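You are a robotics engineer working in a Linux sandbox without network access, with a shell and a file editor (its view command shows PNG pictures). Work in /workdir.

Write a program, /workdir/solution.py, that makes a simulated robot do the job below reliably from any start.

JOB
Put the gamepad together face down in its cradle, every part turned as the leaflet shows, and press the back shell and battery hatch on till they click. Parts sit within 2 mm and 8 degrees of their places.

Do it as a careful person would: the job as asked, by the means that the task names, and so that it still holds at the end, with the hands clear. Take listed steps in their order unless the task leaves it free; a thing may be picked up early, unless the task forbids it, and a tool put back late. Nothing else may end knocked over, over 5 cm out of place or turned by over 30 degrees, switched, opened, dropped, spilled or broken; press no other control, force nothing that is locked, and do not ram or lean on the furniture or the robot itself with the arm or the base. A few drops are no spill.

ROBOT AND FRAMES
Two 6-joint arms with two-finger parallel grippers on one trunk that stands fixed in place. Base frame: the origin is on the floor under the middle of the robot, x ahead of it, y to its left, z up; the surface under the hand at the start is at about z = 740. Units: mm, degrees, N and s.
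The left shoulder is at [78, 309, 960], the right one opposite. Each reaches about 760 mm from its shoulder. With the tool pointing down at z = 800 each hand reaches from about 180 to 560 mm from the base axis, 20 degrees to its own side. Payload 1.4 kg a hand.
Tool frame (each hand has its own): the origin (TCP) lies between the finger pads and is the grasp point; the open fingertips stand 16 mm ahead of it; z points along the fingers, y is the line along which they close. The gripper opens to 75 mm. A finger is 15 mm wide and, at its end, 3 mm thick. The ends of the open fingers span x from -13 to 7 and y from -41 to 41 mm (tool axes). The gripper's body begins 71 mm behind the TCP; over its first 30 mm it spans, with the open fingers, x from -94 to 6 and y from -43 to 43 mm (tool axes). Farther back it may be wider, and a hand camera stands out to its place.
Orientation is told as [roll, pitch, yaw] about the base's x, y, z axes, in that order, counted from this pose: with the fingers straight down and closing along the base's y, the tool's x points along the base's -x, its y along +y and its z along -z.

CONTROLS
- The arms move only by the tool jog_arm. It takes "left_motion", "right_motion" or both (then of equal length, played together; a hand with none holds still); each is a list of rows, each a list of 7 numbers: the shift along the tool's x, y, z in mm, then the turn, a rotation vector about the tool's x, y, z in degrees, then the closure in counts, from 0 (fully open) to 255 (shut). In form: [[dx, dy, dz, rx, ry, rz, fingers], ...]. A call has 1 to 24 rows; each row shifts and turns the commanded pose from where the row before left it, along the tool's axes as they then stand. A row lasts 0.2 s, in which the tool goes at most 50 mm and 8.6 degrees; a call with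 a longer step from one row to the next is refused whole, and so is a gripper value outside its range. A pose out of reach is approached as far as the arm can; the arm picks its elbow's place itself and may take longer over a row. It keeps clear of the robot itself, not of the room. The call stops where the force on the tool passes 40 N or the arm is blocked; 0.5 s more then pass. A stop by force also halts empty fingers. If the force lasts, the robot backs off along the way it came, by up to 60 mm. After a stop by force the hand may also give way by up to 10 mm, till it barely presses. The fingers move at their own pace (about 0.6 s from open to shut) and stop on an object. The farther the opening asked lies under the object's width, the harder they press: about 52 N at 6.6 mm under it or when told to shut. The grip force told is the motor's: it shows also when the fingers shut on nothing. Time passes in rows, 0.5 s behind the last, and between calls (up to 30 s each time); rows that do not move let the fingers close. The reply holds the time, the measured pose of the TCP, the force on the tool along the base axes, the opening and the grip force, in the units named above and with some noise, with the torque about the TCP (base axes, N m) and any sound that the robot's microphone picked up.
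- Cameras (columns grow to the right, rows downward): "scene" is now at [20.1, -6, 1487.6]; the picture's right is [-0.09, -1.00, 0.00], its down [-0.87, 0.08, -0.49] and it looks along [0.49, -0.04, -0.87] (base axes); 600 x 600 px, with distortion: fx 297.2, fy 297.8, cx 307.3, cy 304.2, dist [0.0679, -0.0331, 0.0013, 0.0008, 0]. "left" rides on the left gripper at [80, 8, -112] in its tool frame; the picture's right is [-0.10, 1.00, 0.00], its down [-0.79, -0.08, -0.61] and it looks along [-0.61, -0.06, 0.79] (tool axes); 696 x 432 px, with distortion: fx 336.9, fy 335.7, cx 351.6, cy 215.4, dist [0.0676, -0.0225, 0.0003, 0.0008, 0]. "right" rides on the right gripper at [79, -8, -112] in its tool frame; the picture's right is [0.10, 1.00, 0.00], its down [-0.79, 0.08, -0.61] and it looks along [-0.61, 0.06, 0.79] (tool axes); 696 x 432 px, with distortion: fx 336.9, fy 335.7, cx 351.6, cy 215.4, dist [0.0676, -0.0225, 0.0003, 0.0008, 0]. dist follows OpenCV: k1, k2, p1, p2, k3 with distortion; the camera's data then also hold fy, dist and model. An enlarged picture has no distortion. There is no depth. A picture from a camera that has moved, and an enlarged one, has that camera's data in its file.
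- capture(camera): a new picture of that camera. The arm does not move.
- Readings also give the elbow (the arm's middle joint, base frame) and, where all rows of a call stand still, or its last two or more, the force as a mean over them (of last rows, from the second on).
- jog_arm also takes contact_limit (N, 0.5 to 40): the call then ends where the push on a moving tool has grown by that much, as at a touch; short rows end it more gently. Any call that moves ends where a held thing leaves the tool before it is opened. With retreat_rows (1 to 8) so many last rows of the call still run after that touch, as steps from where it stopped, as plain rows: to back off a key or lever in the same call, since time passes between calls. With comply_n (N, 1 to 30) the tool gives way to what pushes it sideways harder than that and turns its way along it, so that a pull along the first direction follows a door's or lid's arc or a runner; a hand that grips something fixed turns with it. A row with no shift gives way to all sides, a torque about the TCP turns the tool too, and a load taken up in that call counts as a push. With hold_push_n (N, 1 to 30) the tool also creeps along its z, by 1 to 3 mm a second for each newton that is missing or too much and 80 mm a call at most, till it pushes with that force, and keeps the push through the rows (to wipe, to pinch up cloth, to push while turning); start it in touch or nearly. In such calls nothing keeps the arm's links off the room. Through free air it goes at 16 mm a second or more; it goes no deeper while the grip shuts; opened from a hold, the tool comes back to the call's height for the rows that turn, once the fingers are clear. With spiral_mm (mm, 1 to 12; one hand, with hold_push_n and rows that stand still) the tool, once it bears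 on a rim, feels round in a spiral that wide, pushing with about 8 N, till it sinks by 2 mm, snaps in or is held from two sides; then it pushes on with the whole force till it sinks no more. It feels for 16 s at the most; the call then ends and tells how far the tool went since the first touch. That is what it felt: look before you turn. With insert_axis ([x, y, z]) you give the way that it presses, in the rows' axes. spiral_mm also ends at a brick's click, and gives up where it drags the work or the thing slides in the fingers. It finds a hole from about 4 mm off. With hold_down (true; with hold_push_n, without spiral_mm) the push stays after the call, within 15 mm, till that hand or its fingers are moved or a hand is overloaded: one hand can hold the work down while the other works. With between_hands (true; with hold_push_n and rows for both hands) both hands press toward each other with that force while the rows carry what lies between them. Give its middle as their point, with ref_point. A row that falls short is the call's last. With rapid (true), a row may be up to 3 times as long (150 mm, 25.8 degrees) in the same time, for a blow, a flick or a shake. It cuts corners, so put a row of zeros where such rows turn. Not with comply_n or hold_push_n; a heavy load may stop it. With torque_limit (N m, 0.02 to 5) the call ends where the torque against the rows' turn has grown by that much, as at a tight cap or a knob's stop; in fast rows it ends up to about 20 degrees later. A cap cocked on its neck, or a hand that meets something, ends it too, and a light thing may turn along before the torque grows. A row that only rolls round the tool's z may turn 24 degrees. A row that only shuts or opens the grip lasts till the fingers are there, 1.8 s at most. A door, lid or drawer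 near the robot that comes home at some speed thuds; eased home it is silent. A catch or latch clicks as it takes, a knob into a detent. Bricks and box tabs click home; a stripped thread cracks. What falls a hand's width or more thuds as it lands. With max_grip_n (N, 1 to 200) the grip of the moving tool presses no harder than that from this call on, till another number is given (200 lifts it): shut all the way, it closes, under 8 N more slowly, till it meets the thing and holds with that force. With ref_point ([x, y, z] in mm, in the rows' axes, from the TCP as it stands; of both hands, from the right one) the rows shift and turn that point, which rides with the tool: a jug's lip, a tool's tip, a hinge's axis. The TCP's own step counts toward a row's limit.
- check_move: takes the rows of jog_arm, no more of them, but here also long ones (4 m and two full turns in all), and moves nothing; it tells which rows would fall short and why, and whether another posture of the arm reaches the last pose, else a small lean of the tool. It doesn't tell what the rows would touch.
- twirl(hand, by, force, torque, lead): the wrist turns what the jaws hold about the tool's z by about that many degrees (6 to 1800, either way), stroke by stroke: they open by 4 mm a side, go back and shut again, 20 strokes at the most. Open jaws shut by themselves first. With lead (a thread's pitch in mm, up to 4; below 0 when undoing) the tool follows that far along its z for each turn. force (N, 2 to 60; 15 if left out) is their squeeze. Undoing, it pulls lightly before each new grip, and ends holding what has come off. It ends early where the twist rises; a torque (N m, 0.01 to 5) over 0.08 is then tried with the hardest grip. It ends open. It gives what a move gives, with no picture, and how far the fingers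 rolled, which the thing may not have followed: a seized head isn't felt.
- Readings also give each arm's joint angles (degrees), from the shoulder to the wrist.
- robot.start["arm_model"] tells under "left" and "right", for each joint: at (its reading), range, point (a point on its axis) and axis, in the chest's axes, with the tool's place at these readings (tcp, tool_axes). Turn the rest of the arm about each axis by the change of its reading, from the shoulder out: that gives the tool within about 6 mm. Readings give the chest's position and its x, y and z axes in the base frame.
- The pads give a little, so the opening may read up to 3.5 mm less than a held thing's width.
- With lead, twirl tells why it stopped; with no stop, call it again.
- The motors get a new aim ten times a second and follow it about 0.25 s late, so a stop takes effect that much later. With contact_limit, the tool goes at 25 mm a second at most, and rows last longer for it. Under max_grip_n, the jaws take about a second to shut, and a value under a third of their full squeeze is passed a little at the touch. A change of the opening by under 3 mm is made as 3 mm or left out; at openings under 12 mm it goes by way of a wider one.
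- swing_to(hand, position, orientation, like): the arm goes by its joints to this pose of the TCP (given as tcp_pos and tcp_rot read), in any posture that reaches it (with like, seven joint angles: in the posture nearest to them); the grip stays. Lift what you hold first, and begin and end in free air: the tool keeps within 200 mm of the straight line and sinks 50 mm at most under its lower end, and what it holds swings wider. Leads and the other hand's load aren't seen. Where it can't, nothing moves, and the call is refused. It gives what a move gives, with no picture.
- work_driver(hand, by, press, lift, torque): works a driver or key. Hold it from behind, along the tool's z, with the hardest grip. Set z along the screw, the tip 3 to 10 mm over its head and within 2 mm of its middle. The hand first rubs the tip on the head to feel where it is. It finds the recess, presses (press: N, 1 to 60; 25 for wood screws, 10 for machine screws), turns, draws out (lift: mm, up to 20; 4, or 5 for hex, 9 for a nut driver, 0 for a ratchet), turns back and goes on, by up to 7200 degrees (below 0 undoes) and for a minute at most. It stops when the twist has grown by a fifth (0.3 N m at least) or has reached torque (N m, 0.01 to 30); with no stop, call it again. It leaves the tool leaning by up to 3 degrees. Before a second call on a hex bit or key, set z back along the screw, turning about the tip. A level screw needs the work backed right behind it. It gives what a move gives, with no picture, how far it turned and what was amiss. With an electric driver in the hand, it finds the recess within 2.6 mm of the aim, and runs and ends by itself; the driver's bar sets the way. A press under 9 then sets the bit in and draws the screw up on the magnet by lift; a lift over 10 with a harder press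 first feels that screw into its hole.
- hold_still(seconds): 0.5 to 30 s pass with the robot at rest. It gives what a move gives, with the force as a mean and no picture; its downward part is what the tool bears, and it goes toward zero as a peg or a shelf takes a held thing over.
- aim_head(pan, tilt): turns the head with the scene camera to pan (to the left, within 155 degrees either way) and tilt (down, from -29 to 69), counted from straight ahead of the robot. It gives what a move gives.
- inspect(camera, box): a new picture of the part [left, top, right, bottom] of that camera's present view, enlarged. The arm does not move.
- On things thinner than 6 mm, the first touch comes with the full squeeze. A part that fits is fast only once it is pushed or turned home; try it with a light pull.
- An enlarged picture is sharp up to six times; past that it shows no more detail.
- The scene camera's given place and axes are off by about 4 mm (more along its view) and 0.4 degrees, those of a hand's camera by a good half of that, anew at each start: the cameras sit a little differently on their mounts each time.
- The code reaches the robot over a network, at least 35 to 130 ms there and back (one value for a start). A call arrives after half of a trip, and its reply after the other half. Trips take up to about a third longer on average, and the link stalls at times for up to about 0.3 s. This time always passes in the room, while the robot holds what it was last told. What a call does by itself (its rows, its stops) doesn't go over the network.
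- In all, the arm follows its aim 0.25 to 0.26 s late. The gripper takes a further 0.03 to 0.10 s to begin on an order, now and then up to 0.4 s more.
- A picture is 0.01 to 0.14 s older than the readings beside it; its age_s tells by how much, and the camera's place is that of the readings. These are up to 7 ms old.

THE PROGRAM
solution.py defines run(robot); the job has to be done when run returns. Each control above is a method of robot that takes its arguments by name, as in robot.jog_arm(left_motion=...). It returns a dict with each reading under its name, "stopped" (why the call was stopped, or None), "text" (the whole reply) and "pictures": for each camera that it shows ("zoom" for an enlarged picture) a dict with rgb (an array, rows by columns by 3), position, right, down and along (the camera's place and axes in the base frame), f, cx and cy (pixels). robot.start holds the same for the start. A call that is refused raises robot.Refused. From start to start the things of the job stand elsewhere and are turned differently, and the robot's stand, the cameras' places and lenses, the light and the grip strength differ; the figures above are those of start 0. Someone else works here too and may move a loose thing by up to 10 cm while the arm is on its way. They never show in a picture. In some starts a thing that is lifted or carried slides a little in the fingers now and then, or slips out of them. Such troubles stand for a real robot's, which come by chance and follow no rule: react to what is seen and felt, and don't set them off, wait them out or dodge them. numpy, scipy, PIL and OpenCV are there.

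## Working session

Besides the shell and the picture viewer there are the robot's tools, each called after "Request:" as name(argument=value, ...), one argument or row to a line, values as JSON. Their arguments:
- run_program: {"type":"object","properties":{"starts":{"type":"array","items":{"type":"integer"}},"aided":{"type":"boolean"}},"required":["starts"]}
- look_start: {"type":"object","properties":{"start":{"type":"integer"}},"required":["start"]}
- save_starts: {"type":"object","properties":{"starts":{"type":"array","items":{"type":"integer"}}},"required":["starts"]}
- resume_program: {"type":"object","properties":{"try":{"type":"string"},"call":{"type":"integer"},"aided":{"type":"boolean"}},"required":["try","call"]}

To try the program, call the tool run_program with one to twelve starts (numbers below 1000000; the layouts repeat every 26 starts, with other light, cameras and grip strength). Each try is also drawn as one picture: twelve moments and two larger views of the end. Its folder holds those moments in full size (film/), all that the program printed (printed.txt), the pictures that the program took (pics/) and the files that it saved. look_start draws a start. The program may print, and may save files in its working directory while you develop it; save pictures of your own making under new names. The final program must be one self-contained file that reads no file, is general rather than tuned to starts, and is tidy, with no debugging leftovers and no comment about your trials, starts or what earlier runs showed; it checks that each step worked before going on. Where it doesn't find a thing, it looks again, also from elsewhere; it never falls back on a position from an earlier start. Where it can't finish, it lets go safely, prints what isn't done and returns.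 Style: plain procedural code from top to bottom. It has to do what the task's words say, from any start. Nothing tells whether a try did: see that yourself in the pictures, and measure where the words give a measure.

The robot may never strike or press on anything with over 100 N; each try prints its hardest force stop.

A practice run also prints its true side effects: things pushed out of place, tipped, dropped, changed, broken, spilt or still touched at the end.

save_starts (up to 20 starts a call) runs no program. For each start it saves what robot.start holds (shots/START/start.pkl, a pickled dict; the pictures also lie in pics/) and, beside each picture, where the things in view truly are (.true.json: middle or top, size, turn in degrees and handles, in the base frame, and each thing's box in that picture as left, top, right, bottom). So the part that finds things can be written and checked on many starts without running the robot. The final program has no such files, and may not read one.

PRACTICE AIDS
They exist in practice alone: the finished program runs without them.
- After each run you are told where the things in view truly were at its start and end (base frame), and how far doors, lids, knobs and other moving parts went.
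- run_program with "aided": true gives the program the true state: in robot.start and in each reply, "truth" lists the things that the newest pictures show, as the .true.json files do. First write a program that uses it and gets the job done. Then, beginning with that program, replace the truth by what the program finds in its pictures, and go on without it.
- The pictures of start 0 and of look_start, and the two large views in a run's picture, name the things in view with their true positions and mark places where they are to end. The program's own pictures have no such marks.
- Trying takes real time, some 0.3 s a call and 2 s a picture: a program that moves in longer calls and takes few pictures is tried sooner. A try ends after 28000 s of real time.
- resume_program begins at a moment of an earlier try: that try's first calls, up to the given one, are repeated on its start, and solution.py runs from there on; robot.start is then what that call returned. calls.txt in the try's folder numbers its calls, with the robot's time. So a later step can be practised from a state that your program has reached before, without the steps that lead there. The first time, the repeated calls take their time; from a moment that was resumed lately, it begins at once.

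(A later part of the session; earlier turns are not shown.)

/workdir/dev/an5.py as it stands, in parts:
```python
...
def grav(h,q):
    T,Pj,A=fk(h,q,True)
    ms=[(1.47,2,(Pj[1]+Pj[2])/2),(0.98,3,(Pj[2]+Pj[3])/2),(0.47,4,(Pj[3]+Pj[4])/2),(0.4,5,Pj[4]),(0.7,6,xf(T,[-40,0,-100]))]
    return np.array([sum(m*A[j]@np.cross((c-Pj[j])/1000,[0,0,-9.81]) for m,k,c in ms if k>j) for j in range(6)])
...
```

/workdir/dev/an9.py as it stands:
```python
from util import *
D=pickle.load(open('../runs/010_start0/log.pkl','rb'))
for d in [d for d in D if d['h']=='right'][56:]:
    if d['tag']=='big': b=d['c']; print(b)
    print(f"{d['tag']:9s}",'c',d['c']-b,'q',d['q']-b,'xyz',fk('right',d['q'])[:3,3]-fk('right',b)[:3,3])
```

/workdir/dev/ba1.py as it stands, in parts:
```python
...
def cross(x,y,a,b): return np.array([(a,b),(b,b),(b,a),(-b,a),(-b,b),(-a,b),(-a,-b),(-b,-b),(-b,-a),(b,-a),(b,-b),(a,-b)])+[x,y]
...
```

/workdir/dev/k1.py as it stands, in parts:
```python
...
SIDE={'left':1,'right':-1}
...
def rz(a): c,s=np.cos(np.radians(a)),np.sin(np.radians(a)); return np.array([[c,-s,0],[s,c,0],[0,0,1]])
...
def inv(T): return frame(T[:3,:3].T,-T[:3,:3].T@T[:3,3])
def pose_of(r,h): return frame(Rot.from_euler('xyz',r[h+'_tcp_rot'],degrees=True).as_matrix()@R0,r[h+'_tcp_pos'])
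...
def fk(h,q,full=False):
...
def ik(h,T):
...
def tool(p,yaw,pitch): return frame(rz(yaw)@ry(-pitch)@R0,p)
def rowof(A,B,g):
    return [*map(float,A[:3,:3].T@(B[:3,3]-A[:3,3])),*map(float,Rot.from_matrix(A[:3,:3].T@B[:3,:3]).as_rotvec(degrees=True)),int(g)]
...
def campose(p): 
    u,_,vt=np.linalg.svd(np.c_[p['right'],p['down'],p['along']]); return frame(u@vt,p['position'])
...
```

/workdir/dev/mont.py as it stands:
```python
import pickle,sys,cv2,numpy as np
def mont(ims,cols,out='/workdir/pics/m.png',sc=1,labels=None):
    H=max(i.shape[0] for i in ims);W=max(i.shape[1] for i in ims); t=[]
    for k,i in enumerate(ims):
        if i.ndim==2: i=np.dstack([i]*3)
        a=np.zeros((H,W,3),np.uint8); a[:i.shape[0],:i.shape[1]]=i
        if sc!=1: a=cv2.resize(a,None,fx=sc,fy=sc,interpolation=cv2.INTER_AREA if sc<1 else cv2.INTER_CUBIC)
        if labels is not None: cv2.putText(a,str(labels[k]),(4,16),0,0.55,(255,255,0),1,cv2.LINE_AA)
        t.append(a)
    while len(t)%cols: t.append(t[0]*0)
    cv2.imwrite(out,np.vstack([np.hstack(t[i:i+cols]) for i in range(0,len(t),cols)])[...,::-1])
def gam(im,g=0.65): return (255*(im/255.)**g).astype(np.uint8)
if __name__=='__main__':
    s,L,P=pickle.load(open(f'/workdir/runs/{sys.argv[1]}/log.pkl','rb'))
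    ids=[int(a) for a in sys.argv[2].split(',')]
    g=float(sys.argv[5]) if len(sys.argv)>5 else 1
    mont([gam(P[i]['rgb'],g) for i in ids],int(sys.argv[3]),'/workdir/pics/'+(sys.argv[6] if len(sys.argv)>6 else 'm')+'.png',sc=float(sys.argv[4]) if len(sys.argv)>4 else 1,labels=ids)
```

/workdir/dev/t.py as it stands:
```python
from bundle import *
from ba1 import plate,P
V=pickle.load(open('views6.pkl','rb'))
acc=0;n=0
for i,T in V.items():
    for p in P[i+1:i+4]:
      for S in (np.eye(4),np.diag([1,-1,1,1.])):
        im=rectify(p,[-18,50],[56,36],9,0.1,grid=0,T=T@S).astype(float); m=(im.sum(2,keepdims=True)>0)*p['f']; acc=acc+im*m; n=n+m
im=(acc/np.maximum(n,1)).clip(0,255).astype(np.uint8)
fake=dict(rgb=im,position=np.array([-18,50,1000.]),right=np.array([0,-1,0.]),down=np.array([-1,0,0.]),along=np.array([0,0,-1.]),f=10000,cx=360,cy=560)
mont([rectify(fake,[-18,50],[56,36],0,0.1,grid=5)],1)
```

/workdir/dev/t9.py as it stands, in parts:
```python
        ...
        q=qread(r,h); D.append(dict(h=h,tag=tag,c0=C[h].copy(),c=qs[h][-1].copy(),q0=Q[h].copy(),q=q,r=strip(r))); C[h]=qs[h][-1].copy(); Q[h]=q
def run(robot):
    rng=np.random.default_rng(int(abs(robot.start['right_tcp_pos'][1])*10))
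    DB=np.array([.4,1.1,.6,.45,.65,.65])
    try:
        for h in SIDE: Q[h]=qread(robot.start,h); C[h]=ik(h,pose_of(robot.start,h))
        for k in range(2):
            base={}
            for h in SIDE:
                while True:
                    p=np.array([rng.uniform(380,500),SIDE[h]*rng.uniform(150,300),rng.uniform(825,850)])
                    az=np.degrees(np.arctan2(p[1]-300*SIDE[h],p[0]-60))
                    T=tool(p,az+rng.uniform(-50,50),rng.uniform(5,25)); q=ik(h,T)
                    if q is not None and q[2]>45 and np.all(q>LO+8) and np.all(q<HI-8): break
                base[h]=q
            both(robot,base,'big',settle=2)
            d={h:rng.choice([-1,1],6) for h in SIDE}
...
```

```bash
cd /workdir/dev; export OMP_NUM_THREADS=1 OPENBLAS_NUM_THREADS=1; sed -i 's/009_/010_/' an9.py; python3 an9.py
```

```text
[ 13.97  20.17 113.53  33.89  98.15  32.82]
big       c [0. 0. 0. 0. 0. 0.] q [-0.59  1.18 -0.4   0.57 -0.75 -0.83] xyz [-2.24 -2.49 -5.2 ]
rep1      c [0. 0. 0. 0. 0. 0.] q [ 0.21  1.15 -0.16 -0.64 -0.78 -0.84] xyz [ 0.15  3.12 -5.71]
rep1      c [0. 0. 0. 0. 0. 0.] q [ 0.41  1.33 -0.61 -0.24 -0.67 -0.68] xyz [ 0.76  4.31 -5.03]
rep1      c [0. 0. 0. 0. 0. 0.] q [ 0.22  1.55 -0.91 -0.09 -0.85 -0.82] xyz [ 1.66  3.81 -5.11]
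rep1      c [0. 0. 0. 0. 0. 0.] q [ 0.47  1.16 -0.52 -0.29 -0.58 -0.71] xyz [ 0.76  4.4  -4.41]
rep1      c [0. 0. 0. 0. 0. 0.] q [ 0.28  1.26 -0.64 -0.1  -0.86 -0.84] xyz [ 0.55  3.9  -4.52]
rep4      c [0. 0. 0. 0. 0. 0.] q [ 0.43  1.2  -0.45 -0.43 -0.54 -0.74] xyz [ 0.86  4.01 -4.91]
rep4      c [0. 0. 0. 0. 0. 0.] q [ 0.37  1.2  -0.59 -0.36 -0.64 -0.72] xyz [ 1.47  4.11 -4.33]
rep4      c [0. 0. 0. 0. 0. 0.] q [ 0.57  1.05 -0.49 -0.32 -0.48 -0.66] xyz [ 0.84  4.81 -3.91]
rep4      c [0. 0. 0. 0. 0. 0.] q [ 0.44  0.97 -0.37 -0.34 -0.54 -0.73] xyz [ 0.45  4.01 -3.91]
rep4      c [0. 0. 0. 0. 0. 0.] q [ 0.35  1.04 -0.59 -0.27 -0.68 -0.73] xyz [ 1.47  4.11 -3.42]
rep14     c [0. 0. 0. 0. 0. 0.] q [ 0.53  1.16 -0.42 -0.3  -0.5  -0.53] xyz [ 0.16  4.51 -4.81]
rep14     c [0. 0. 0. 0. 0. 0.] q [ 0.49  1.31 -0.5  -0.24 -0.57 -0.34] xyz [ 0.16  4.62 -5.33]
rep14     c [0. 0. 0. 0. 0. 0.] q [ 0.61  1.09 -0.32 -0.29 -0.54 -0.58] xyz [-0.55  4.9  -4.81]
rep14     c [0. 0. 0. 0. 0. 0.] q [ 0.71  1.15 -0.44 -0.18 -0.64 -0.43] xyz [-0.55  5.91 -4.72]
rep14     c [0. 0. 0. 0. 0. 0.] q [ 0.6   1.3  -0.66  0.09 -0.56 -0.33] xyz [-0.34  5.11 -4.72]
shift     c [0. 0. 0. 0. 0. 0.] q [ 0.91  0.93 -0.25 -0.17 -0.24 -0.34] xyz [-1.35  5.81 -4.23]
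shift     c [-0.05 -0.05  0.05  0.05  0.05  0.05] q [ 0.82  0.9  -0.16 -0.21 -0.28 -0.23] xyz [-1.54  5.41 -4.42]
shift     c [-0.1 -0.1  0.1  0.1  0.1  0.1] q [ 0.9   1.03 -0.25  0.   -0.07 -0.12] xyz [-2.05  5.21 -4.82]
shift     c [-0.15 -0.15  0.15  0.15  0.15  0.15] q [ 0.78  1.14 -0.37  0.1  -0.25 -0.03] xyz [-1.86  5.11 -5.02]
shift     c [-0.2 -0.2  0.2  0.2  0.2  0.2] q [ 0.66  0.95  0.01 -0.03 -0.18 -0.03] xyz [-3.06  3.8  -5.41]
shift     c [-0.25 -0.25  0.25  0.25  0.25  0.25] q [ 0.72  1.08 -0.33  0.19 -0.04  0.09] xyz [-2.05  4.11 -4.81]
shift     c [-0.3 -0.3  0.3  0.3  0.3  0.3] q [ 0.53  1.03 -0.24  0.29 -0.25 -0.04] xyz [-2.84  3.31 -4.92]
shift     c [-0.35 -0.35  0.35  0.35  0.35  0.35] q [ 0.7   0.8  -0.09  0.33  0.21  0.19] xyz [-3.32  3.   -4.22]
in0.3     c [-0.23 -0.02  0.17  0.22  0.16  0.16] q [ 0.62  0.82 -0.07  0.31  0.16  0.3 ] xyz [-3.25  2.7  -4.42]
in0.6     c [-0.11  0.31 -0.01  0.08 -0.04 -0.04] q [ 0.63  0.83 -0.06  0.3   0.16  0.31] xyz [-3.35  2.8  -4.52]
in0.9     c [ 0.01  0.64 -0.19 -0.05 -0.23 -0.23] q [ 0.67  0.83 -0.03  0.24  0.15  0.27] xyz [-3.34  3.   -4.63]
in1.2     c [ 0.13  0.97 -0.37 -0.19 -0.43 -0.43] q [ 0.76  0.84 -0.02  0.23  0.15  0.27] xyz [-3.54  3.5  -4.72]
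in1.5     c [ 0.25  1.3  -0.55 -0.32 -0.62 -0.62] q [ 0.86  0.9  -0.06  0.22  0.15  0.27] xyz [-3.54  4.11 -4.93]
in1.2     c [ 0.13  0.97 -0.37 -0.19 -0.43 -0.43] q [ 0.81  0.89 -0.06  0.23  0.17  0.24] xyz [-3.45  3.82 -4.83]
in0.9     c [ 0.01  0.64 -0.19 -0.05 -0.23 -0.23] q [ 0.65  0.86 -0.05  0.22  0.16  0.26] xyz [-3.15  2.9  -4.72]
in0.6     c [-0.11  0.31 -0.01  0.08 -0.04 -0.04] q [ 0.61  0.86 -0.08  0.27  0.17  0.24] xyz [-3.16  2.61 -4.61]
in0.3     c [-0.23 -0.02  0.17  0.22  0.16  0.16] q [ 0.57  0.84 -0.07  0.29  0.17  0.28] xyz [-3.16  2.41 -4.52]
in0.9     c [ 0.01  0.64 -0.19 -0.05 -0.23 -0.23] q [ 0.65  0.87 -0.07  0.27  0.16  0.27] xyz [-3.26  2.9  -4.71]
in1.5     c [ 0.25  1.3  -0.55 -0.32 -0.62 -0.62] q [ 0.91  0.89 -0.07  0.23  0.16  0.29] xyz [-3.55  4.41 -4.83]
in0.3     c [-0.23 -0.02  0.17  0.22  0.16  0.16] q [ 0.58  0.83 -0.07  0.3   0.15  0.28] xyz [-3.25  2.5  -4.52]
in1       c [ 0.05  0.75 -0.25 -0.1  -0.3  -0.3 ] q [ 0.67  0.85 -0.03  0.23  0.15  0.27] xyz [-3.35  3.   -4.72]
dith      c [0. 0. 0. 0. 0. 0.] q [0.62 0.24 0.28 0.4  0.25 0.48] xyz [-4.54  2.21 -2.61]
dith      c [0. 0. 0. 0. 0. 0.] q [0.59 0.16 0.29 0.5  0.25 0.67] xyz [-4.74  2.1  -2.21]
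dith      c [0. 0. 0. 0. 0. 0.] q [0.54 0.17 0.29 0.39 0.28 0.59] xyz [-4.24  1.8  -2.21]
dith      c [0. 0. 0. 0. 0. 0.] q [0.57 0.14 0.31 0.42 0.27 0.61] xyz [-4.43  2.   -2.12]
dith      c [0. 0. 0. 0. 0. 0.] q [0.5  0.1  0.26 0.41 0.25 0.56] xyz [-3.94  1.72 -1.72]
dith      c [0. 0. 0. 0. 0. 0.] q [0.53 0.04 0.34 0.35 0.33 0.57] xyz [-4.05  1.61 -1.71]
dith2     c [0. 0. 0. 0. 0. 0.] q [0.55 0.22 0.23 0.29 0.41 0.59] xyz [-3.45  1.7  -2.22]
dith2     c [0. 0. 0. 0. 0. 0.] q [0.55 0.19 0.26 0.41 0.53 0.5 ] xyz [-4.03  1.1  -2.22]
dith2     c [0. 0. 0. 0. 0. 0.] q [0.6  0.28 0.35 0.49 0.45 0.49] xyz [-5.25  1.31 -3.11]
dith2     c [0. 0. 0. 0. 0. 0.] q [0.64 0.13 0.66 0.2  0.54 0.5 ] xyz [-5.64  1.2  -3.42]
dith2     c [0. 0. 0. 0. 0. 0.] q [0.6  0.15 0.38 0.14 0.52 0.56] xyz [-3.64  1.6  -2.42]
dith2     c [0. 0. 0. 0. 0. 0.] q [0.59 0.19 0.44 0.16 0.44 0.57] xyz [-4.25  1.6  -2.9 ]
pulse1    c [0. 0. 0. 0. 0. 0.] q [0.58 0.17 0.45 0.17 0.45 0.56] xyz [-4.25  1.5  -2.81]
pulse1.2  c [0. 0. 0. 0. 0. 0.] q [0.65 0.17 0.44 0.17 0.45 0.54] xyz [-4.35  1.91 -2.81]
pulse1.4  c [0. 0. 0. 0. 0. 0.] q [0.63 0.17 0.45 0.18 0.45 0.58] xyz [-4.35  1.81 -2.81]
pulse1.6  c [0. 0. 0. 0. 0. 0.] q [0.63 0.15 0.52 0.15 0.46 0.58] xyz [-4.65  1.71 -3.01]
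pulse1.8  c [0. 0. 0. 0. 0. 0.] q [0.59 0.08 0.6  0.17 0.47 0.56] xyz [-5.04  1.32 -2.9 ]
pulse2    c [0. 0. 0. 0. 0. 0.] q [0.7  0.06 0.6  0.21 0.55 0.57] xyz [-5.24  1.71 -2.81]
pulse2.2  c [0. 0. 0. 0. 0. 0.] q [ 0.64 -0.29  0.92  0.26  0.62  0.79] xyz [-6.53  0.91 -2.13]
```

```bash
cd /workdir; head -c 1500 runs/010_start0/calls.txt; echo; python3 - <<'EOF'
s=open('dev/t9.py').read()
s=s[:s.index('def run')]+'''
def run(robot):
    r=robot.jog_arm(left_motion=[[-10,0,0,0,0,0,0]]*3,right_motion=[[-10,0,0,0,0,0,0]]*3)
    for a,b,rapid in ((0.04,0.04,False),(0.14,0.14,False),(0.44,0.004,False),(0.44,0.44,True)):
        A={h:pose_of(r,h) for h in SIDE}
        for i in range(3): r=robot.jog_arm(left_motion=[[-a,0,0,0,0,0,0]]*24,right_motion=[[0,0,0,0,0,b,0]]*24,rapid=rapid)
        print(a*72,b*72,[np.round(rowof(A[h],pose_of(r,h),0),2) for h in SIDE],r['t'])
'''
open('dev/t.py','w').write(s)
EOF
cat dev/k1.py dev/t.py > solution.py
```

```text
1 3.6 s jog_arm
2 5.2 s jog_arm
3 7.0 s jog_arm
4 8.6 s jog_arm
5 10.2 s jog_arm
6 11.7 s jog_arm
7 13.9 s jog_arm
8 16.1 s jog_arm
9 18.3 s jog_arm
10 20.5 s jog_arm
11 22.7 s jog_arm
12 26.9 s jog_arm
13 31.0 s jog_arm
14 35.2 s jog_arm
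15 39.4 s jog_arm
16 43.6 s jog_arm
17 45.8 s jog_arm
18 48.1 s jog_arm
19 50.3 s jog_arm
20 52.5 s jog_arm
21 54.7 s jog_arm
22 56.9 s jog_arm
23 59.1 s jog_arm
24 61.2 s jog_arm
25 62.2 s jog_arm
26 63.2 s jog_arm
27 64.2 s jog_arm
28 65.2 s jog_arm
29 66.2 s jog_arm
30 67.2 s jog_arm
31 68.2 s jog_arm
32 69.2 s jog_arm
33 70.2 s jog_arm
34 71.2 s jog_arm
35 72.2 s jog_arm
36 73.2 s jog_arm
37 74.2 s jog_arm
38 78.3 s jog_arm
39 82.5 s jog_arm
40 86.7 s jog_arm
41 90.9 s jog_arm
42 95.1 s jog_arm
43 99.3 s jog_arm
44 104.7 s jog_arm
45 110.1 s jog_arm
46 115.5 s jog_arm
47 120.8 s jog_arm
48 126.2 s jog_arm
49 131.6 s jog_arm
50 132.8 s jog_arm
51 134.0 s jog_arm
52 135.2 s jog_arm
53 136.4 s jog_arm
54 137.6 s jog_arm
55 138.8 s jog_arm
56 140.0 s jog_arm
57 143.2 s jog_arm
58 144.7 s jog_arm
59 146.3 s jog_arm
60 147.9 s jog_arm
61 149.5 s jog_arm
62 151.1 s jog_arm
63 153.3 s jog_arm
64 155.5 s jog_arm
65 157.7 s jog_arm
66 159.9 s jog_arm
67 162.1 s jog_arm
68 166.3 s jog_arm
69 170.4 s jog_arm
70 174.6 s jog_arm
71 178.8 s jog_arm
72 183.0 s jog_arm
73 185.2 s jog_arm
74 187.4 s jog_arm
75 189.6 s jog_arm
76 191.7 s jog_arm
77 193.9 s jog_arm
78 196.1 s jog_arm
79 198.3 s jog_arm
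80 200.5 s jog_arm
81 201.5 s jog_arm
82 202.4 s jog_ar
```

Request:
run_program(
  starts=[0],
)

```text
start 0: the program ran to its end; ended at 66 s after 13 calls; force stops 0; side effects: none; picture: runs/011_start0/film.png
truly, at the start (base frame, mm): pad button middle [373.0, 71.0, 757.0], turned -142.0 degrees; pad button middle [369.0, 248.0, 757.0], turned 126.0 degrees; pad button middle [615.0, 226.0, 757.0], turned 110.0 degrees; home button middle [534.0, -22.0, 757.0], turned 8.0 degrees; pad button middle [505.0, 213.0, 757.0], turned -83.0 degrees; large contact pad middle [550.0, 195.0, 759.0], turned -82.0 degrees; shoulder button middle [637.0, 255.0, 756.0], turned -3.0 degrees; rumble motor middle [397.0, -165.0, 758.0], turned -80.0 degrees; menu button middle [434.0, 247.0, 757.0], turned 6.0 degrees; large contact pad middle [550.0, 125.0, 759.0], turned -102.0 degrees; shoulder button middle [603.0, 88.0, 756.0], turned 79.0 degrees; rumble motor middle [377.0, -230.0, 758.0], turned -138.0 degrees; direction pad middle [510.0, 254.0, 757.0], turned 42.0 degrees; small contact pad middle [615.0, 165.0, 759.0], turned -98.0 degrees; gamepad circuit board middle [600.0, -65.0, 760.0], turned -86.0 degrees; penlight cell middle [444.0, -201.0, 760.0], turned 96.0 degrees
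truly, at the end (base frame, mm): pad button middle [373.0, 71.0, 757.0], turned -142.0 degrees; pad button middle [369.0, 248.0, 757.0], turned 126.0 degrees; pad button middle [615.0, 226.0, 757.0], turned 110.0 degrees; home button middle [534.0, -22.0, 757.0], turned 8.0 degrees; pad button middle [505.0, 213.0, 757.0], turned -83.0 degrees; large contact pad middle [550.0, 195.0, 759.0], turned -82.0 degrees; shoulder button middle [637.0, 255.0, 756.0], turned -3.0 degrees; rumble motor middle [397.0, -165.0, 758.0], turned -80.0 degrees; menu button middle [434.0, 247.0, 757.0], turned 6.0 degrees; large contact pad middle [550.0, 125.0, 759.0], turned -102.0 degrees; shoulder button middle [603.0, 88.0, 756.0], turned 79.0 degrees; rumble motor middle [377.0, -230.0, 758.0], turned -138.0 degrees; direction pad middle [510.0, 254.0, 757.0], turned 42.0 degrees; small contact pad middle [615.0, 165.0, 759.0], turned -98.0 degrees; gamepad circuit board middle [600.0, -65.0, 760.0], turned -86.0 degrees; penlight cell middle [444.0, -201.0, 760.0], turned 96.0 degrees
2.88 2.88 [array([-0.29, -0.6 , -0.81,  0.  ,  0.  ,  0.  ,  0.  ]), array([-0.8 , -0.89, -1.31,  0.  ,  0.18,  1.3 ,  0.  ])] 17.4
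10.080000000000002 10.080000000000002 [array([-5.61,  1.06,  0.34,  0.1 ,  0.1 , -0.1 ,  0.  ]), array([-4.08e+00,  7.90e-01,  0.00e+00,  7.00e-02, -1.00e-02,  1.01e+01,
        0.00e+00])] 33.5
31.68 0.28800000000000003 [array([-28.3 ,   0.26,  -0.59,   0.  ,   0.  ,   0.  ,   0.  ]), array([ 0.14, -0.85,  0.39, -0.  ,  0.1 ,  0.2 ,  0.  ])] 49.7
31.68 31.68 [array([-29.5 ,   0.04,  -0.31,   0.  ,  -0.1 ,  -0.  ,   0.  ]), array([ 1.16,  0.74,  4.21,  0.91,  0.71, 31.6 ,  0.  ])] 65.8
```

```bash
cd /workdir; cat runs/011_start0/printed.txt
```

```text
2.88 2.88 [array([-0.29, -0.6 , -0.81,  0.  ,  0.  ,  0.  ,  0.  ]), array([-0.8 , -0.89, -1.31,  0.  ,  0.18,  1.3 ,  0.  ])] 17.4
10.080000000000002 10.080000000000002 [array([-5.61,  1.06,  0.34,  0.1 ,  0.1 , -0.1 ,  0.  ]), array([-4.08e+00,  7.90e-01,  0.00e+00,  7.00e-02, -1.00e-02,  1.01e+01,
        0.00e+00])] 33.5
31.68 0.28800000000000003 [array([-28.3 ,   0.26,  -0.59,   0.  ,   0.  ,   0.  ,   0.  ]), array([ 0.14, -0.85,  0.39, -0.  ,  0.1 ,  0.2 ,  0.  ])] 49.7
31.68 31.68 [array([-29.5 ,   0.04,  -0.31,   0.  ,  -0.1 ,  -0.  ,   0.  ]), array([ 1.16,  0.74,  4.21,  0.91,  0.71, 31.6 ,  0.  ])] 65.8
```

```bash
cd /workdir/dev; export OMP_NUM_THREADS=1 OPENBLAS_NUM_THREADS=1
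cat > an8.py <<'EOF'
from vis import *
from an5 import grav
for s in (0,1,2):
  D=pickle.load(open(f'../runs/008_start{s}/log.pkl','rb'))
  for h in SIDE:
    E=[d for d in D if d['h']==h]; G=np.array([grav(h,d['q']) for d in E]); dq=np.array([d['q']-d['q0'] for d in E]); o=np.array([d['c']-d['q'] for d in E]); seg=np.arange(len(E))//15
    out=[]
    for j in range(6):
        hi=[];lo=[];g=[];res=[]
        for k in range(9):
            m=(seg==k)&(np.abs(dq[:,j])>0.5); a=o[m&(dq[:,j]>0),j]; b=o[m&(dq[:,j]<0),j]
            if len(a) and len(b): hi.append(a.mean()); lo.append(b.mean()); g.append(G[seg==k,j].mean()); res+=list(a-a.mean())+list(b-b.mean())
        f=(np.array(hi)-lo)/2; g=np.array(g); mid=(np.array(hi)+lo)/2
        k=np.polyfit(np.abs(g),f,1) if j in(1,2,3) else [0,f.mean()]
        out.append(f'J{j+1} f={f.mean():.2f}({f.std():.2f}) k={k[0]:.3f},{k[1]:.2f} mid={mid.mean():.2f}({mid.std():.2f})')
    print(s,h,' | '.join(out))
print(G.mean(0),G.std(0))
EOF
python3 an8.py
```

```text
0 left J1 f=0.36(0.07) k=0.000,0.36 mid=0.02(0.04) | J2 f=1.16(0.19) k=0.093,0.40 mid=-0.20(0.15) | J3 f=0.67(0.13) k=0.275,-0.64 mid=0.19(0.17) | J4 f=0.51(0.11) k=0.381,0.39 mid=-0.28(0.11) | J5 f=0.74(0.08) k=0.000,0.74 mid=-0.11(0.09) | J6 f=0.50(0.09) k=0.000,0.50 mid=0.09(0.07)
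0 right J1 f=0.41(0.03) k=0.000,0.41 mid=-0.08(0.08) | J2 f=1.09(0.23) k=0.102,0.27 mid=-0.33(0.16) | J3 f=0.70(0.06) k=-0.118,1.26 mid=0.08(0.15) | J4 f=0.51(0.08) k=0.326,0.44 mid=-0.16(0.12) | J5 f=0.72(0.02) k=0.000,0.72 mid=-0.01(0.00) | J6 f=0.67(0.06) k=0.000,0.67 mid=-0.13(0.09)
1 left J1 f=0.23(0.08) k=0.000,0.23 mid=-0.00(0.13) | J2 f=1.04(0.23) k=0.082,0.41 mid=0.07(0.19) | J3 f=0.61(0.13) k=-0.426,2.62 mid=-0.37(0.34) | J4 f=0.52(0.15) k=0.717,0.38 mid=0.14(0.37) | J5 f=0.70(0.14) k=0.000,0.70 mid=0.00(0.09) | J6 f=0.65(0.18) k=0.000,0.65 mid=-0.03(0.10)
1 right J1 f=0.24(0.09) k=0.000,0.24 mid=0.06(0.11) | J2 f=1.24(0.23) k=0.131,0.09 mid=-0.11(0.10) | J3 f=0.65(0.17) k=0.353,-1.00 mid=-0.13(0.22) | J4 f=0.51(0.12) k=0.663,0.36 mid=-0.14(0.10) | J5 f=0.74(0.07) k=0.000,0.74 mid=-0.02(0.06) | J6 f=0.60(0.09) k=0.000,0.60 mid=0.07(0.12)
2 left J1 f=0.30(0.06) k=0.000,0.30 mid=0.02(0.12) | J2 f=1.21(0.15) k=0.070,0.60 mid=-0.41(0.13) | J3 f=0.71(0.12) k=-0.381,2.49 mid=-0.05(0.13) | J4 f=0.62(0.15) k=0.185,0.58 mid=0.20(0.17) | J5 f=0.57(0.06) k=0.000,0.57 mid=-0.02(0.09) | J6 f=0.55(0.09) k=0.000,0.55 mid=0.02(0.07)
2 right J1 f=0.29(0.08) k=0.000,0.29 mid=0.16(0.09) | J2 f=1.07(0.20) k=0.074,0.53 mid=-0.24(0.17) | J3 f=0.69(0.19) k=0.444,-1.40 mid=-0.29(0.14) | J4 f=0.60(0.25) k=0.177,0.54 mid=0.21(0.22) | J5 f=0.72(0.05) k=0.000,0.72 mid=0.07(0.08) | J6 f=0.65(0.09) k=0.000,0.65 mid=0.06(0.10)
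[ 0.    7.19  4.7   0.34 -0.01 -0.  ] [0.   2.43 0.43 0.26 0.07 0.  ]
```

```bash
cd /workdir/dev; export OMP_NUM_THREADS=1 OPENBLAS_NUM_THREADS=1; cat > an8.py <<'EOF'
from vis import *
from an5 import grav
for s in (0,1,2):
  D=pickle.load(open(f'../runs/008_start{s}/log.pkl','rb'))
  for h in SIDE:
    E=[d for d in D if d['h']==h]; tau=[]; o=[]
    for d in E:
        F,Pj,A=fk(h,d['q'],True); J=np.vstack([np.cross(A,F[:3,3]-Pj).T/1000,A.T])
        tau.append(J.T@np.r_[d['r'][h+'_force'],d['r'][h+'_moment']]); o.append(np.radians(d['c']-d['q']))
    tau=np.array(tau);o=np.array(o); t=np.diff(tau,axis=0); u=np.diff(o,axis=0)
    k=(t*u).sum(0)/(u*u).sum(0); print(s,h,k,(t-k*u).std(0),'tau mean',tau.mean(0),'std',tau.std(0))
EOF
python3 an8.py
```

```text
0 left [ -54.33    7.31 -117.63   83.94   -5.1    -2.65] [0.32 0.67 0.93 0.96 0.2  0.12] tau mean [-0.09  0.26  0.41  0.26  0.05  0.01] std [0.43 0.69 1.57 1.2  0.21 0.12]
0 right [-42.91 -18.59 -84.51 -28.02 -11.4   -4.03] [0.28 0.67 0.76 0.8  0.18 0.1 ] tau mean [-0.04  0.13  0.12  0.04  0.03 -0.  ] std [0.4  0.78 1.3  0.91 0.24 0.13]
1 left [-28.84   6.24 -94.91 -18.92  -2.14  -2.46] [0.25 0.61 0.9  0.98 0.15 0.1 ] tau mean [-0.05  0.21  0.24  0.11  0.02  0.  ] std [0.29 0.68 1.47 1.08 0.16 0.11]
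1 right [ -30.18    5.98 -106.42   17.2    -3.91   -3.15] [0.3  0.63 0.95 1.18 0.15 0.11] tau mean [ 0.07  0.11  0.23  0.17 -0.03 -0.  ] std [0.28 0.71 1.71 1.31 0.12 0.12]
2 left [ -28.52   13.33 -113.19   34.23   -4.76   -6.12] [0.28 0.6  0.94 1.24 0.16 0.15] tau mean [ 0.02  0.28  0.45  0.27 -0.01 -0.01] std [0.27 0.64 1.74 1.31 0.14 0.16]
2 right [ -28.64    1.75 -107.87  -23.08   -7.52   -4.76] [0.35 0.66 0.88 1.06 0.18 0.15] tau mean [ 0.01  0.13  0.03 -0.04 -0.    0.01] std [0.35 0.73 1.54 1.13 0.21 0.16]
```

```bash
cd /workdir/dev; export OMP_NUM_THREADS=1 OPENBLAS_NUM_THREADS=1; cat > t.py <<'EOF'
from vis import *
s,L,P=pickle.load(open('../runs/006_start0/log.pkl','rb'))
for i in (65,66,67,68,73,74,79,80,85,86):
    p=P[i]; h=p['cam']; m=inv(pose_of(p['r'],h))@campose(p)
    print(i,h,p['box'],p['f'],p['cx'],p['cy'],p['r'][h+'_grip_width'],m[:3,3],Rot.from_matrix(m[:3,:3]).as_rotvec(degrees=True),p['right'],p['position'])
print(P[66].keys())
mont([gam(P[i]['rgb'],0.5) for i in (67,73,74,80,86,84)],2)
EOF
python3 t.py
```

```text
Traceback (most recent call last):
  File "/workdir/dev/t.py", line 4, in <module>
    p=P[i]; h=p['cam']; m=inv(pose_of(p['r'],h))@campose(p)
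                              ~~~~~~~^^^^^^^^^^
  File "/workdir/dev/k1.py", line 12, in pose_of
    def pose_of(r,h): return frame(Rot.from_euler('xyz',r[h+'_tcp_rot'],degrees=True).as_matrix()@R0,r[h+'_tcp_pos'])
                                                        ~^^^^^^^^^^^^^^
KeyError: 'left_tcp_rot'
```

View /workdir/pics/m.png

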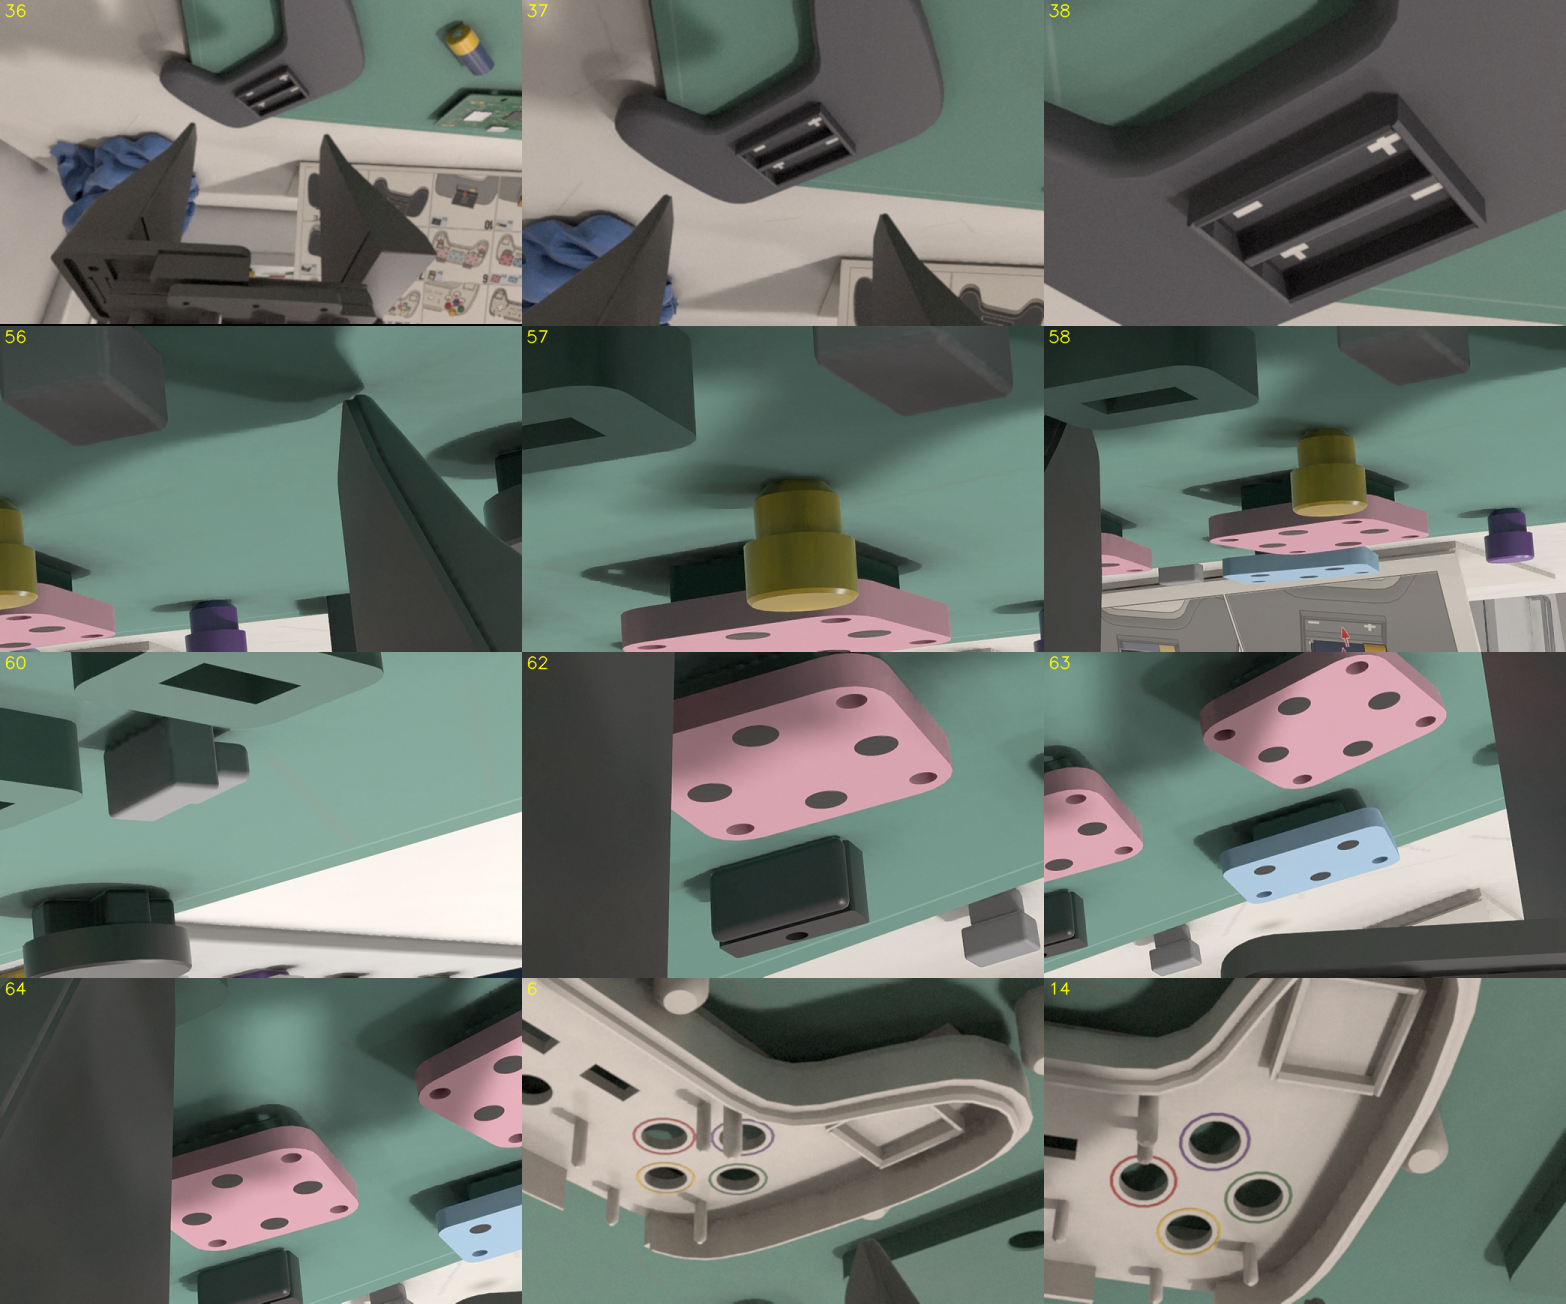

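```bash
cd /workdir/dev; export OMP_NUM_THREADS=1 OPENBLAS_NUM_THREADS=1; cat > t.py <<'EOF'
from vis import *
s,L,P=pickle.load(open('../runs/006_start0/log.pkl','rb'))
print(P[66]['r'])
for i in (65,66,67,68,73,74,79,80,85,86):
    p=P[i]; h=p['cam']; r=p['log'][h][0]['r']; m=inv(pose_of(r,h))@campose(p)
    print(i,h,p['box'],p['f'],p['cx'],p['cy'],r[h+'_grip_width'],m[:3,3],Rot.from_matrix(m[:3,:3]).as_rotvec(degrees=True),list(p['right']),list(p['position']))
print(P[66].keys())
mont([gam(P[i]['rgb'],0.5) for i in (66,72,74,80,86,84)],2)
EOF
python3 t.py
```

```text
{'stopped': None, 'text': '5.03 times; it has an f, cx and cy of its own', '5.03 times; it has an f, cx and cy of its own': ''}
65 left None 336.9 351.6 215.4 75.0 [  79.83    7.99 -112.51] [-28.42 -31.47  91.79] [np.float64(0.9757), np.float64(0.2112), np.float64(0.0572)] [np.float64(306.6), np.float64(268.2), np.float64(1030.0)]
66 left [np.float64(281.07900416380767), np.float64(89.81386085415265), np.float64(420.27900416380766), np.float64(176.21386085415264)] 1693.2 353.6 629.6 75.0 [  79.74    8.06 -112.43] [-28.41 -31.52  91.82] [np.float64(0.9759), np.float64(0.2103), np.float64(0.0575)] [np.float64(306.7), np.float64(268.1), np.float64(1030.0)]
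67 right None 336.9 351.6 215.4 75.0 [  78.31   -6.89 -111.81] [-30.58 -27.8   81.09] [np.float64(-0.1056), np.float64(0.9943), np.float64(-0.0093)] [np.float64(278.3), np.float64(-51.4), np.float64(999.5)]
68 right [261, 130, 435, 238] 1353.8 362.4 343.0 75.0 [  78.31   -6.89 -111.81] [-30.59 -27.79  81.1 ] [np.float64(-0.1056), np.float64(0.9943), np.float64(-0.0093)] [np.float64(278.3), np.float64(-51.4), np.float64(999.5)]
73 right None 336.9 351.6 215.4 16.4 [  78.56   -7.09 -111.92] [-30.52 -27.73  81.11] [np.float64(-0.1062), np.float64(0.9943), np.float64(-0.0067)] [np.float64(280.1), np.float64(-49.7), np.float64(1000.1)]
74 right [261, 130, 435, 238] 1353.8 362.4 343.0 16.4 [  78.56   -7.09 -111.92] [-30.52 -27.73  81.11] [np.float64(-0.1062), np.float64(0.9943), np.float64(-0.0067)] [np.float64(280.1), np.float64(-49.7), np.float64(1000.1)]
79 right None 336.9 351.6 215.4 16.4 [  78.6    -8.38 -111.79] [-30.54 -27.75  81.1 ] [np.float64(-0.9964), np.float64(-0.077), np.float64(-0.0348)] [np.float64(387.7), np.float64(-140.1), np.float64(999.6)]
80 right [261, 130, 435, 238] 1353.8 362.4 343.0 16.4 [  78.6    -8.38 -111.79] [-30.54 -27.75  81.1 ] [np.float64(-0.9964), np.float64(-0.077), np.float64(-0.0348)] [np.float64(387.7), np.float64(-140.1), np.float64(999.6)]
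85 right None 336.9 351.6 215.4 16.4 [  79.64   -6.54 -112.  ] [-30.51 -27.79  81.14] [np.float64(0.8045), np.float64(0.5938), np.float64(-0.008)] [np.float64(320.6), np.float64(43.9), np.float64(999.8)]
86 right [261, 130, 435, 238] 1353.8 362.4 343.0 16.4 [  79.64   -6.54 -112.  ] [-30.51 -27.79  81.14] [np.float64(0.8045), np.float64(0.5938), np.float64(-0.008)] [np.float64(320.6), np.float64(43.9), np.float64(999.8)]
dict_keys(['position', 'right', 'down', 'along', 'f', 'cx', 'cy', 'age_s', 'rgb', 'cam', 'tag', 'box', 'r', 'log'])
```

View /workdir/pics/m.png

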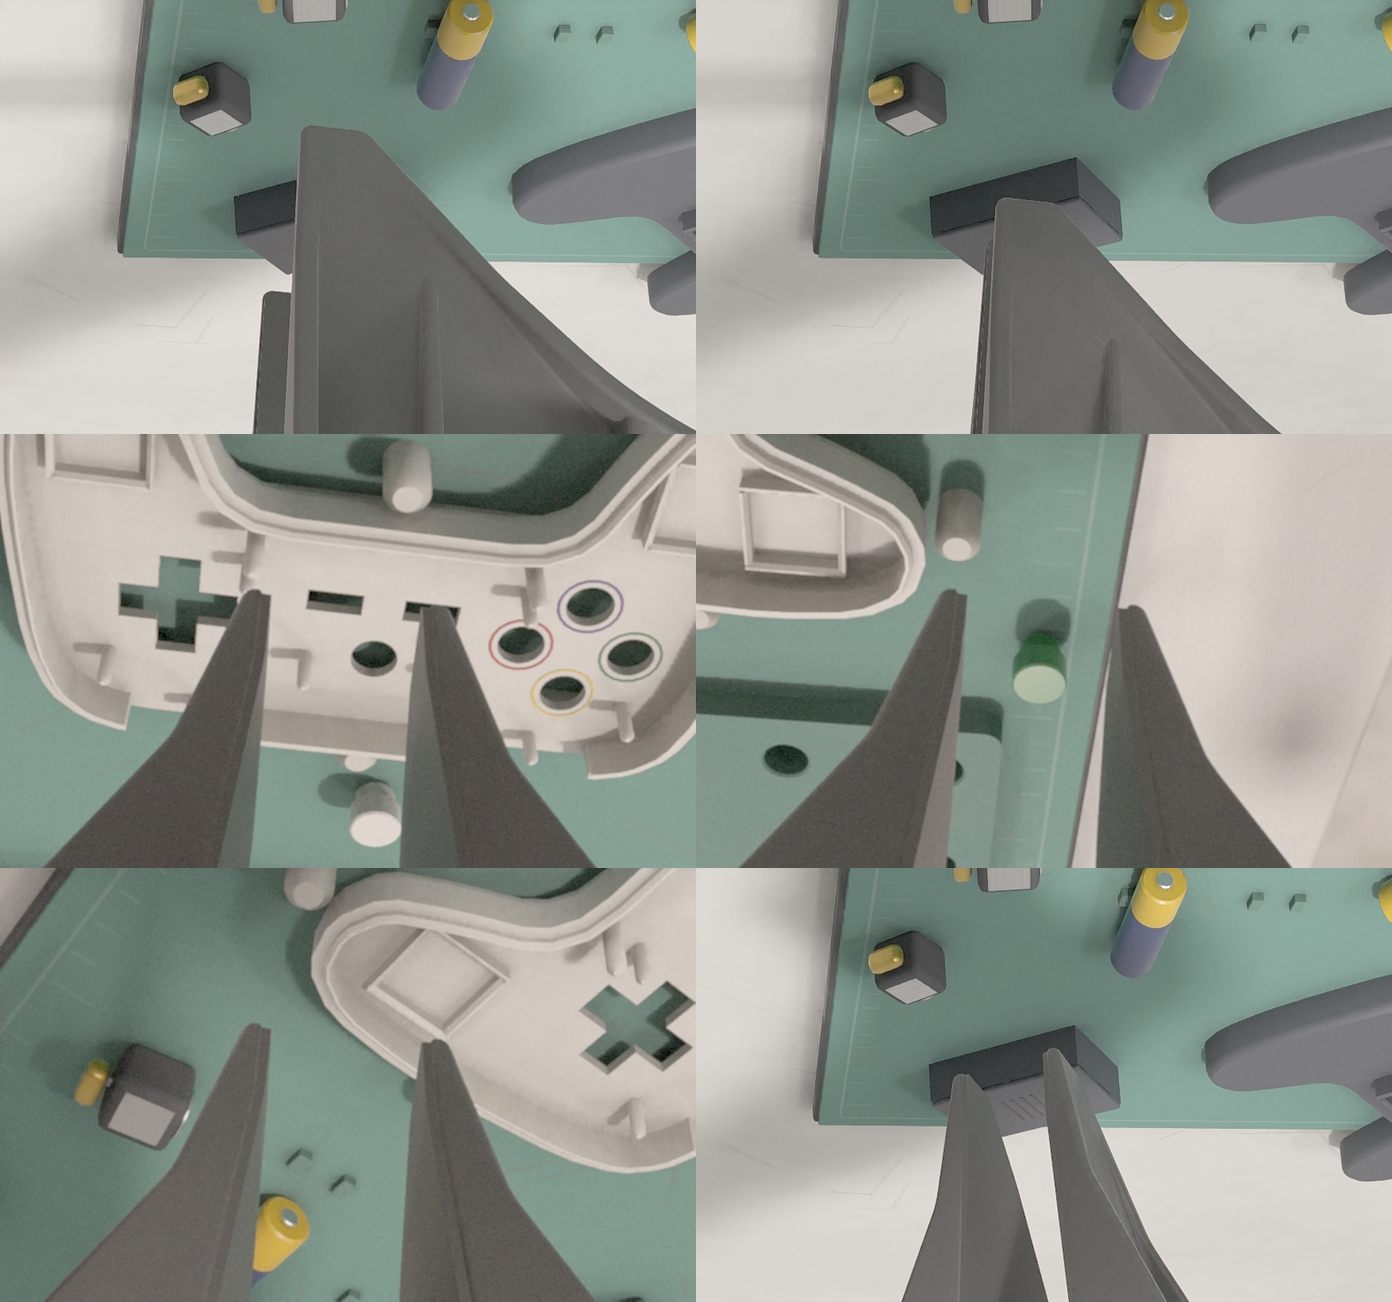

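```bash
cd /workdir/dev; export OMP_NUM_THREADS=1 OPENBLAS_NUM_THREADS=1; cat > t.py <<'EOF'
from vis import *
def best(p,yaws,lo=-35):
    out=[]
    for h in SIDE:
        for y in yaws:
            ok=[a for a in range(lo,50,2) for q in [ik(h,tool(p,y,a))] if q is not None and q[2]>24]
            if ok: out.append(f'{h[0]}{y:.0f}:{min(ok)}..{max(ok)}')
    return ' '.join(out)
for s in range(13):
    t=json.load(open(f'../shots/{s}/pics/000_scene.true.json'))['things']
    c=[a for a in t if a['name']=='small contact pad'][0]['centre']; d=np.array([c[0]-615,c[1]-165,0])
    far=max(min(np.hypot(a['centre'][0]-60,a['centre'][1]-y) for y in (300,-300)) for a in t)
    print(s,d[:2],'far',round(far),'| pcb',best(d+[600,-65,772],(94,-86)),'| pcb-35',best(d+[602,-100,772],(94,)),best(d+[598,-30,772],(-86,)),'| shell',best(d+[470,-30,785],(0,90,-90)))
EOF
python3 t.py
```

```text
0 [0. 0.] far 589 | pcb  | pcb-35   | shell l0:11..49 l-90:11..49 r0:1..49 r90:-5..49 r-90:-35..-3
1 [-100.    0.] far 557 | pcb l-86:25..49 r94:-5..49 r-86:-35..21 | pcb-35 r94:-15..49 l-86:17..49 r-86:-35..13 | shell l0:-15..49 l-90:-13..49 r0:-23..49 r90:-27..49
2 [-100.  100.] far 514 | pcb l94:-35..-13 l-86:5..49 r94:21..49 r-86:-35..-7 | pcb-35 r94:13..49 l-86:-5..49 | shell l0:-27..49 l90:-35..-9 l-90:-35..49 r0:-5..49 r90:-3..49
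3 [0. 0.] far 589 | pcb  | pcb-35   | shell l0:11..49 l-90:11..49 r0:1..49 r90:-5..49 r-90:-35..-3
4 [  0. -50.] far 621 | pcb  | pcb-35   | shell l0:21..49 l-90:21..49 r0:-7..49 r90:-17..49 r-90:-35..11
5 [-100.  100.] far 539 | pcb l94:-35..-13 l-86:5..49 r94:21..49 r-86:-35..-7 | pcb-35 r94:13..49 l-86:-5..49 | shell l0:-27..49 l90:-35..-9 l-90:-35..49 r0:-5..49 r90:-3..49
6 [-50.  50.] far 567 | pcb l-86:33..49 r94:31..49 r-86:-35..-13 | pcb-35 r94:25..49 l-86:25..49 r-86:-35..-21 | shell l0:-11..49 l90:-35..-23 l-90:-15..49 r0:-3..49 r90:-5..49
7 [0. 0.] far 652 | pcb  | pcb-35   | shell l0:11..49 l-90:11..49 r0:1..49 r90:-5..49 r-90:-35..-3
8 [-100.  150.] far 582 | pcb l94:-35..7 l-86:-7..49 r94:33..49 | pcb-35 l94:-35..-5 r94:25..49 l-86:-17..49 | shell l0:-31..49 l90:-35..9 l-90:-35..49 r0:9..49 r90:9..49
9 [  0. 150.] far 661 | pcb l94:-35..-25 l-86:41..49 | pcb-35 l94:-35..-33 l-86:37..49 | shell l0:-11..49 l90:-35..21 l-90:-27..49 r0:31..49 r90:31..49
10 [50. 50.] far 655 | pcb  | pcb-35   | shell l0:13..49 l90:-35..1 l-90:15..49 r0:21..49 r90:25..49 r-90:-35..-15
11 [0. 0.] far 590 | pcb  | pcb-35   | shell l0:11..49 l-90:11..49 r0:1..49 r90:-5..49 r-90:-35..-3
12 [-50. 100.] far 609 | pcb l94:-35..-3 l-86:23..49 r94:43..49 r-86:-35..-27 | pcb-35 l94:-35..-21 r94:37..49 l-86:15..49 r-86:-35..-35 | shell l0:-17..49 l90:-35..1 l-90:-27..49 r0:7..49 r90:7..49
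```

```bash
cd /workdir/dev; export OMP_NUM_THREADS=1 OPENBLAS_NUM_THREADS=1; cat > t.py <<'EOF'
from vis import *
for d in ((0,0),(0,-50),(0,50),(0,100),(50,50),(50,0),(50,100),(50,-50)):
    out=[]
    for off in (0,25,50):
      for pm in (35,45):
        b=None
        for h,y0,sg in (('right',94,-1),('left',-86,1)):
            for sk in range(0,90,2):
                p=np.array([600+d[0],-65+d[1],760])+rz(94)@[sg*off,0,0]
                T=tool(p,y0+sg*sk,pm); T[:3,3]-=T[:3,2]*13
                q=ik(h,T)
                if q is not None and q[2]>22:
                    if b is None or sk<b[0]: b=(sk,h[0])
                    break
        out.append(f'off{off} p{pm}:{b}')
    print(d,*out)
EOF
python3 t.py; python3 mont.py 006_start0 25 1 1.6 0.8 m
```

```text
(0, 0) off0 p35:(14, 'r') off0 p45:(8, 'r') off25 p35:(12, 'r') off25 p45:(6, 'r') off50 p35:(12, 'r') off50 p45:(4, 'l')
(0, -50) off0 p35:(10, 'r') off0 p45:(6, 'r') off25 p35:(8, 'r') off25 p45:(6, 'r') off50 p35:(10, 'r') off50 p45:(6, 'r')
(0, 50) off0 p35:(24, 'r') off0 p45:(6, 'l') off25 p35:(16, 'l') off25 p45:(2, 'l') off50 p35:(8, 'l') off50 p45:(0, 'l')
(0, 100) off0 p35:(10, 'l') off0 p45:(0, 'l') off25 p35:(6, 'l') off25 p45:(0, 'l') off50 p35:(2, 'l') off50 p45:(0, 'l')
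(50, 50) off0 p35:None off0 p45:(34, 'r') off25 p35:None off25 p45:(26, 'l') off50 p35:(56, 'r') off50 p45:(22, 'l')
(50, 0) off0 p35:(52, 'r') off0 p45:(28, 'r') off25 p35:(46, 'r') off25 p45:(26, 'r') off50 p35:(42, 'r') off50 p45:(26, 'r')
(50, 100) off0 p35:None off0 p45:(22, 'l') off25 p35:(44, 'l') off25 p45:(18, 'l') off50 p35:(34, 'l') off50 p45:(16, 'l')
(50, -50) off0 p35:(40, 'r') off0 p45:(24, 'r') off25 p35:(38, 'r') off25 p45:(24, 'r') off50 p35:(36, 'r') off50 p45:(24, 'r')
```

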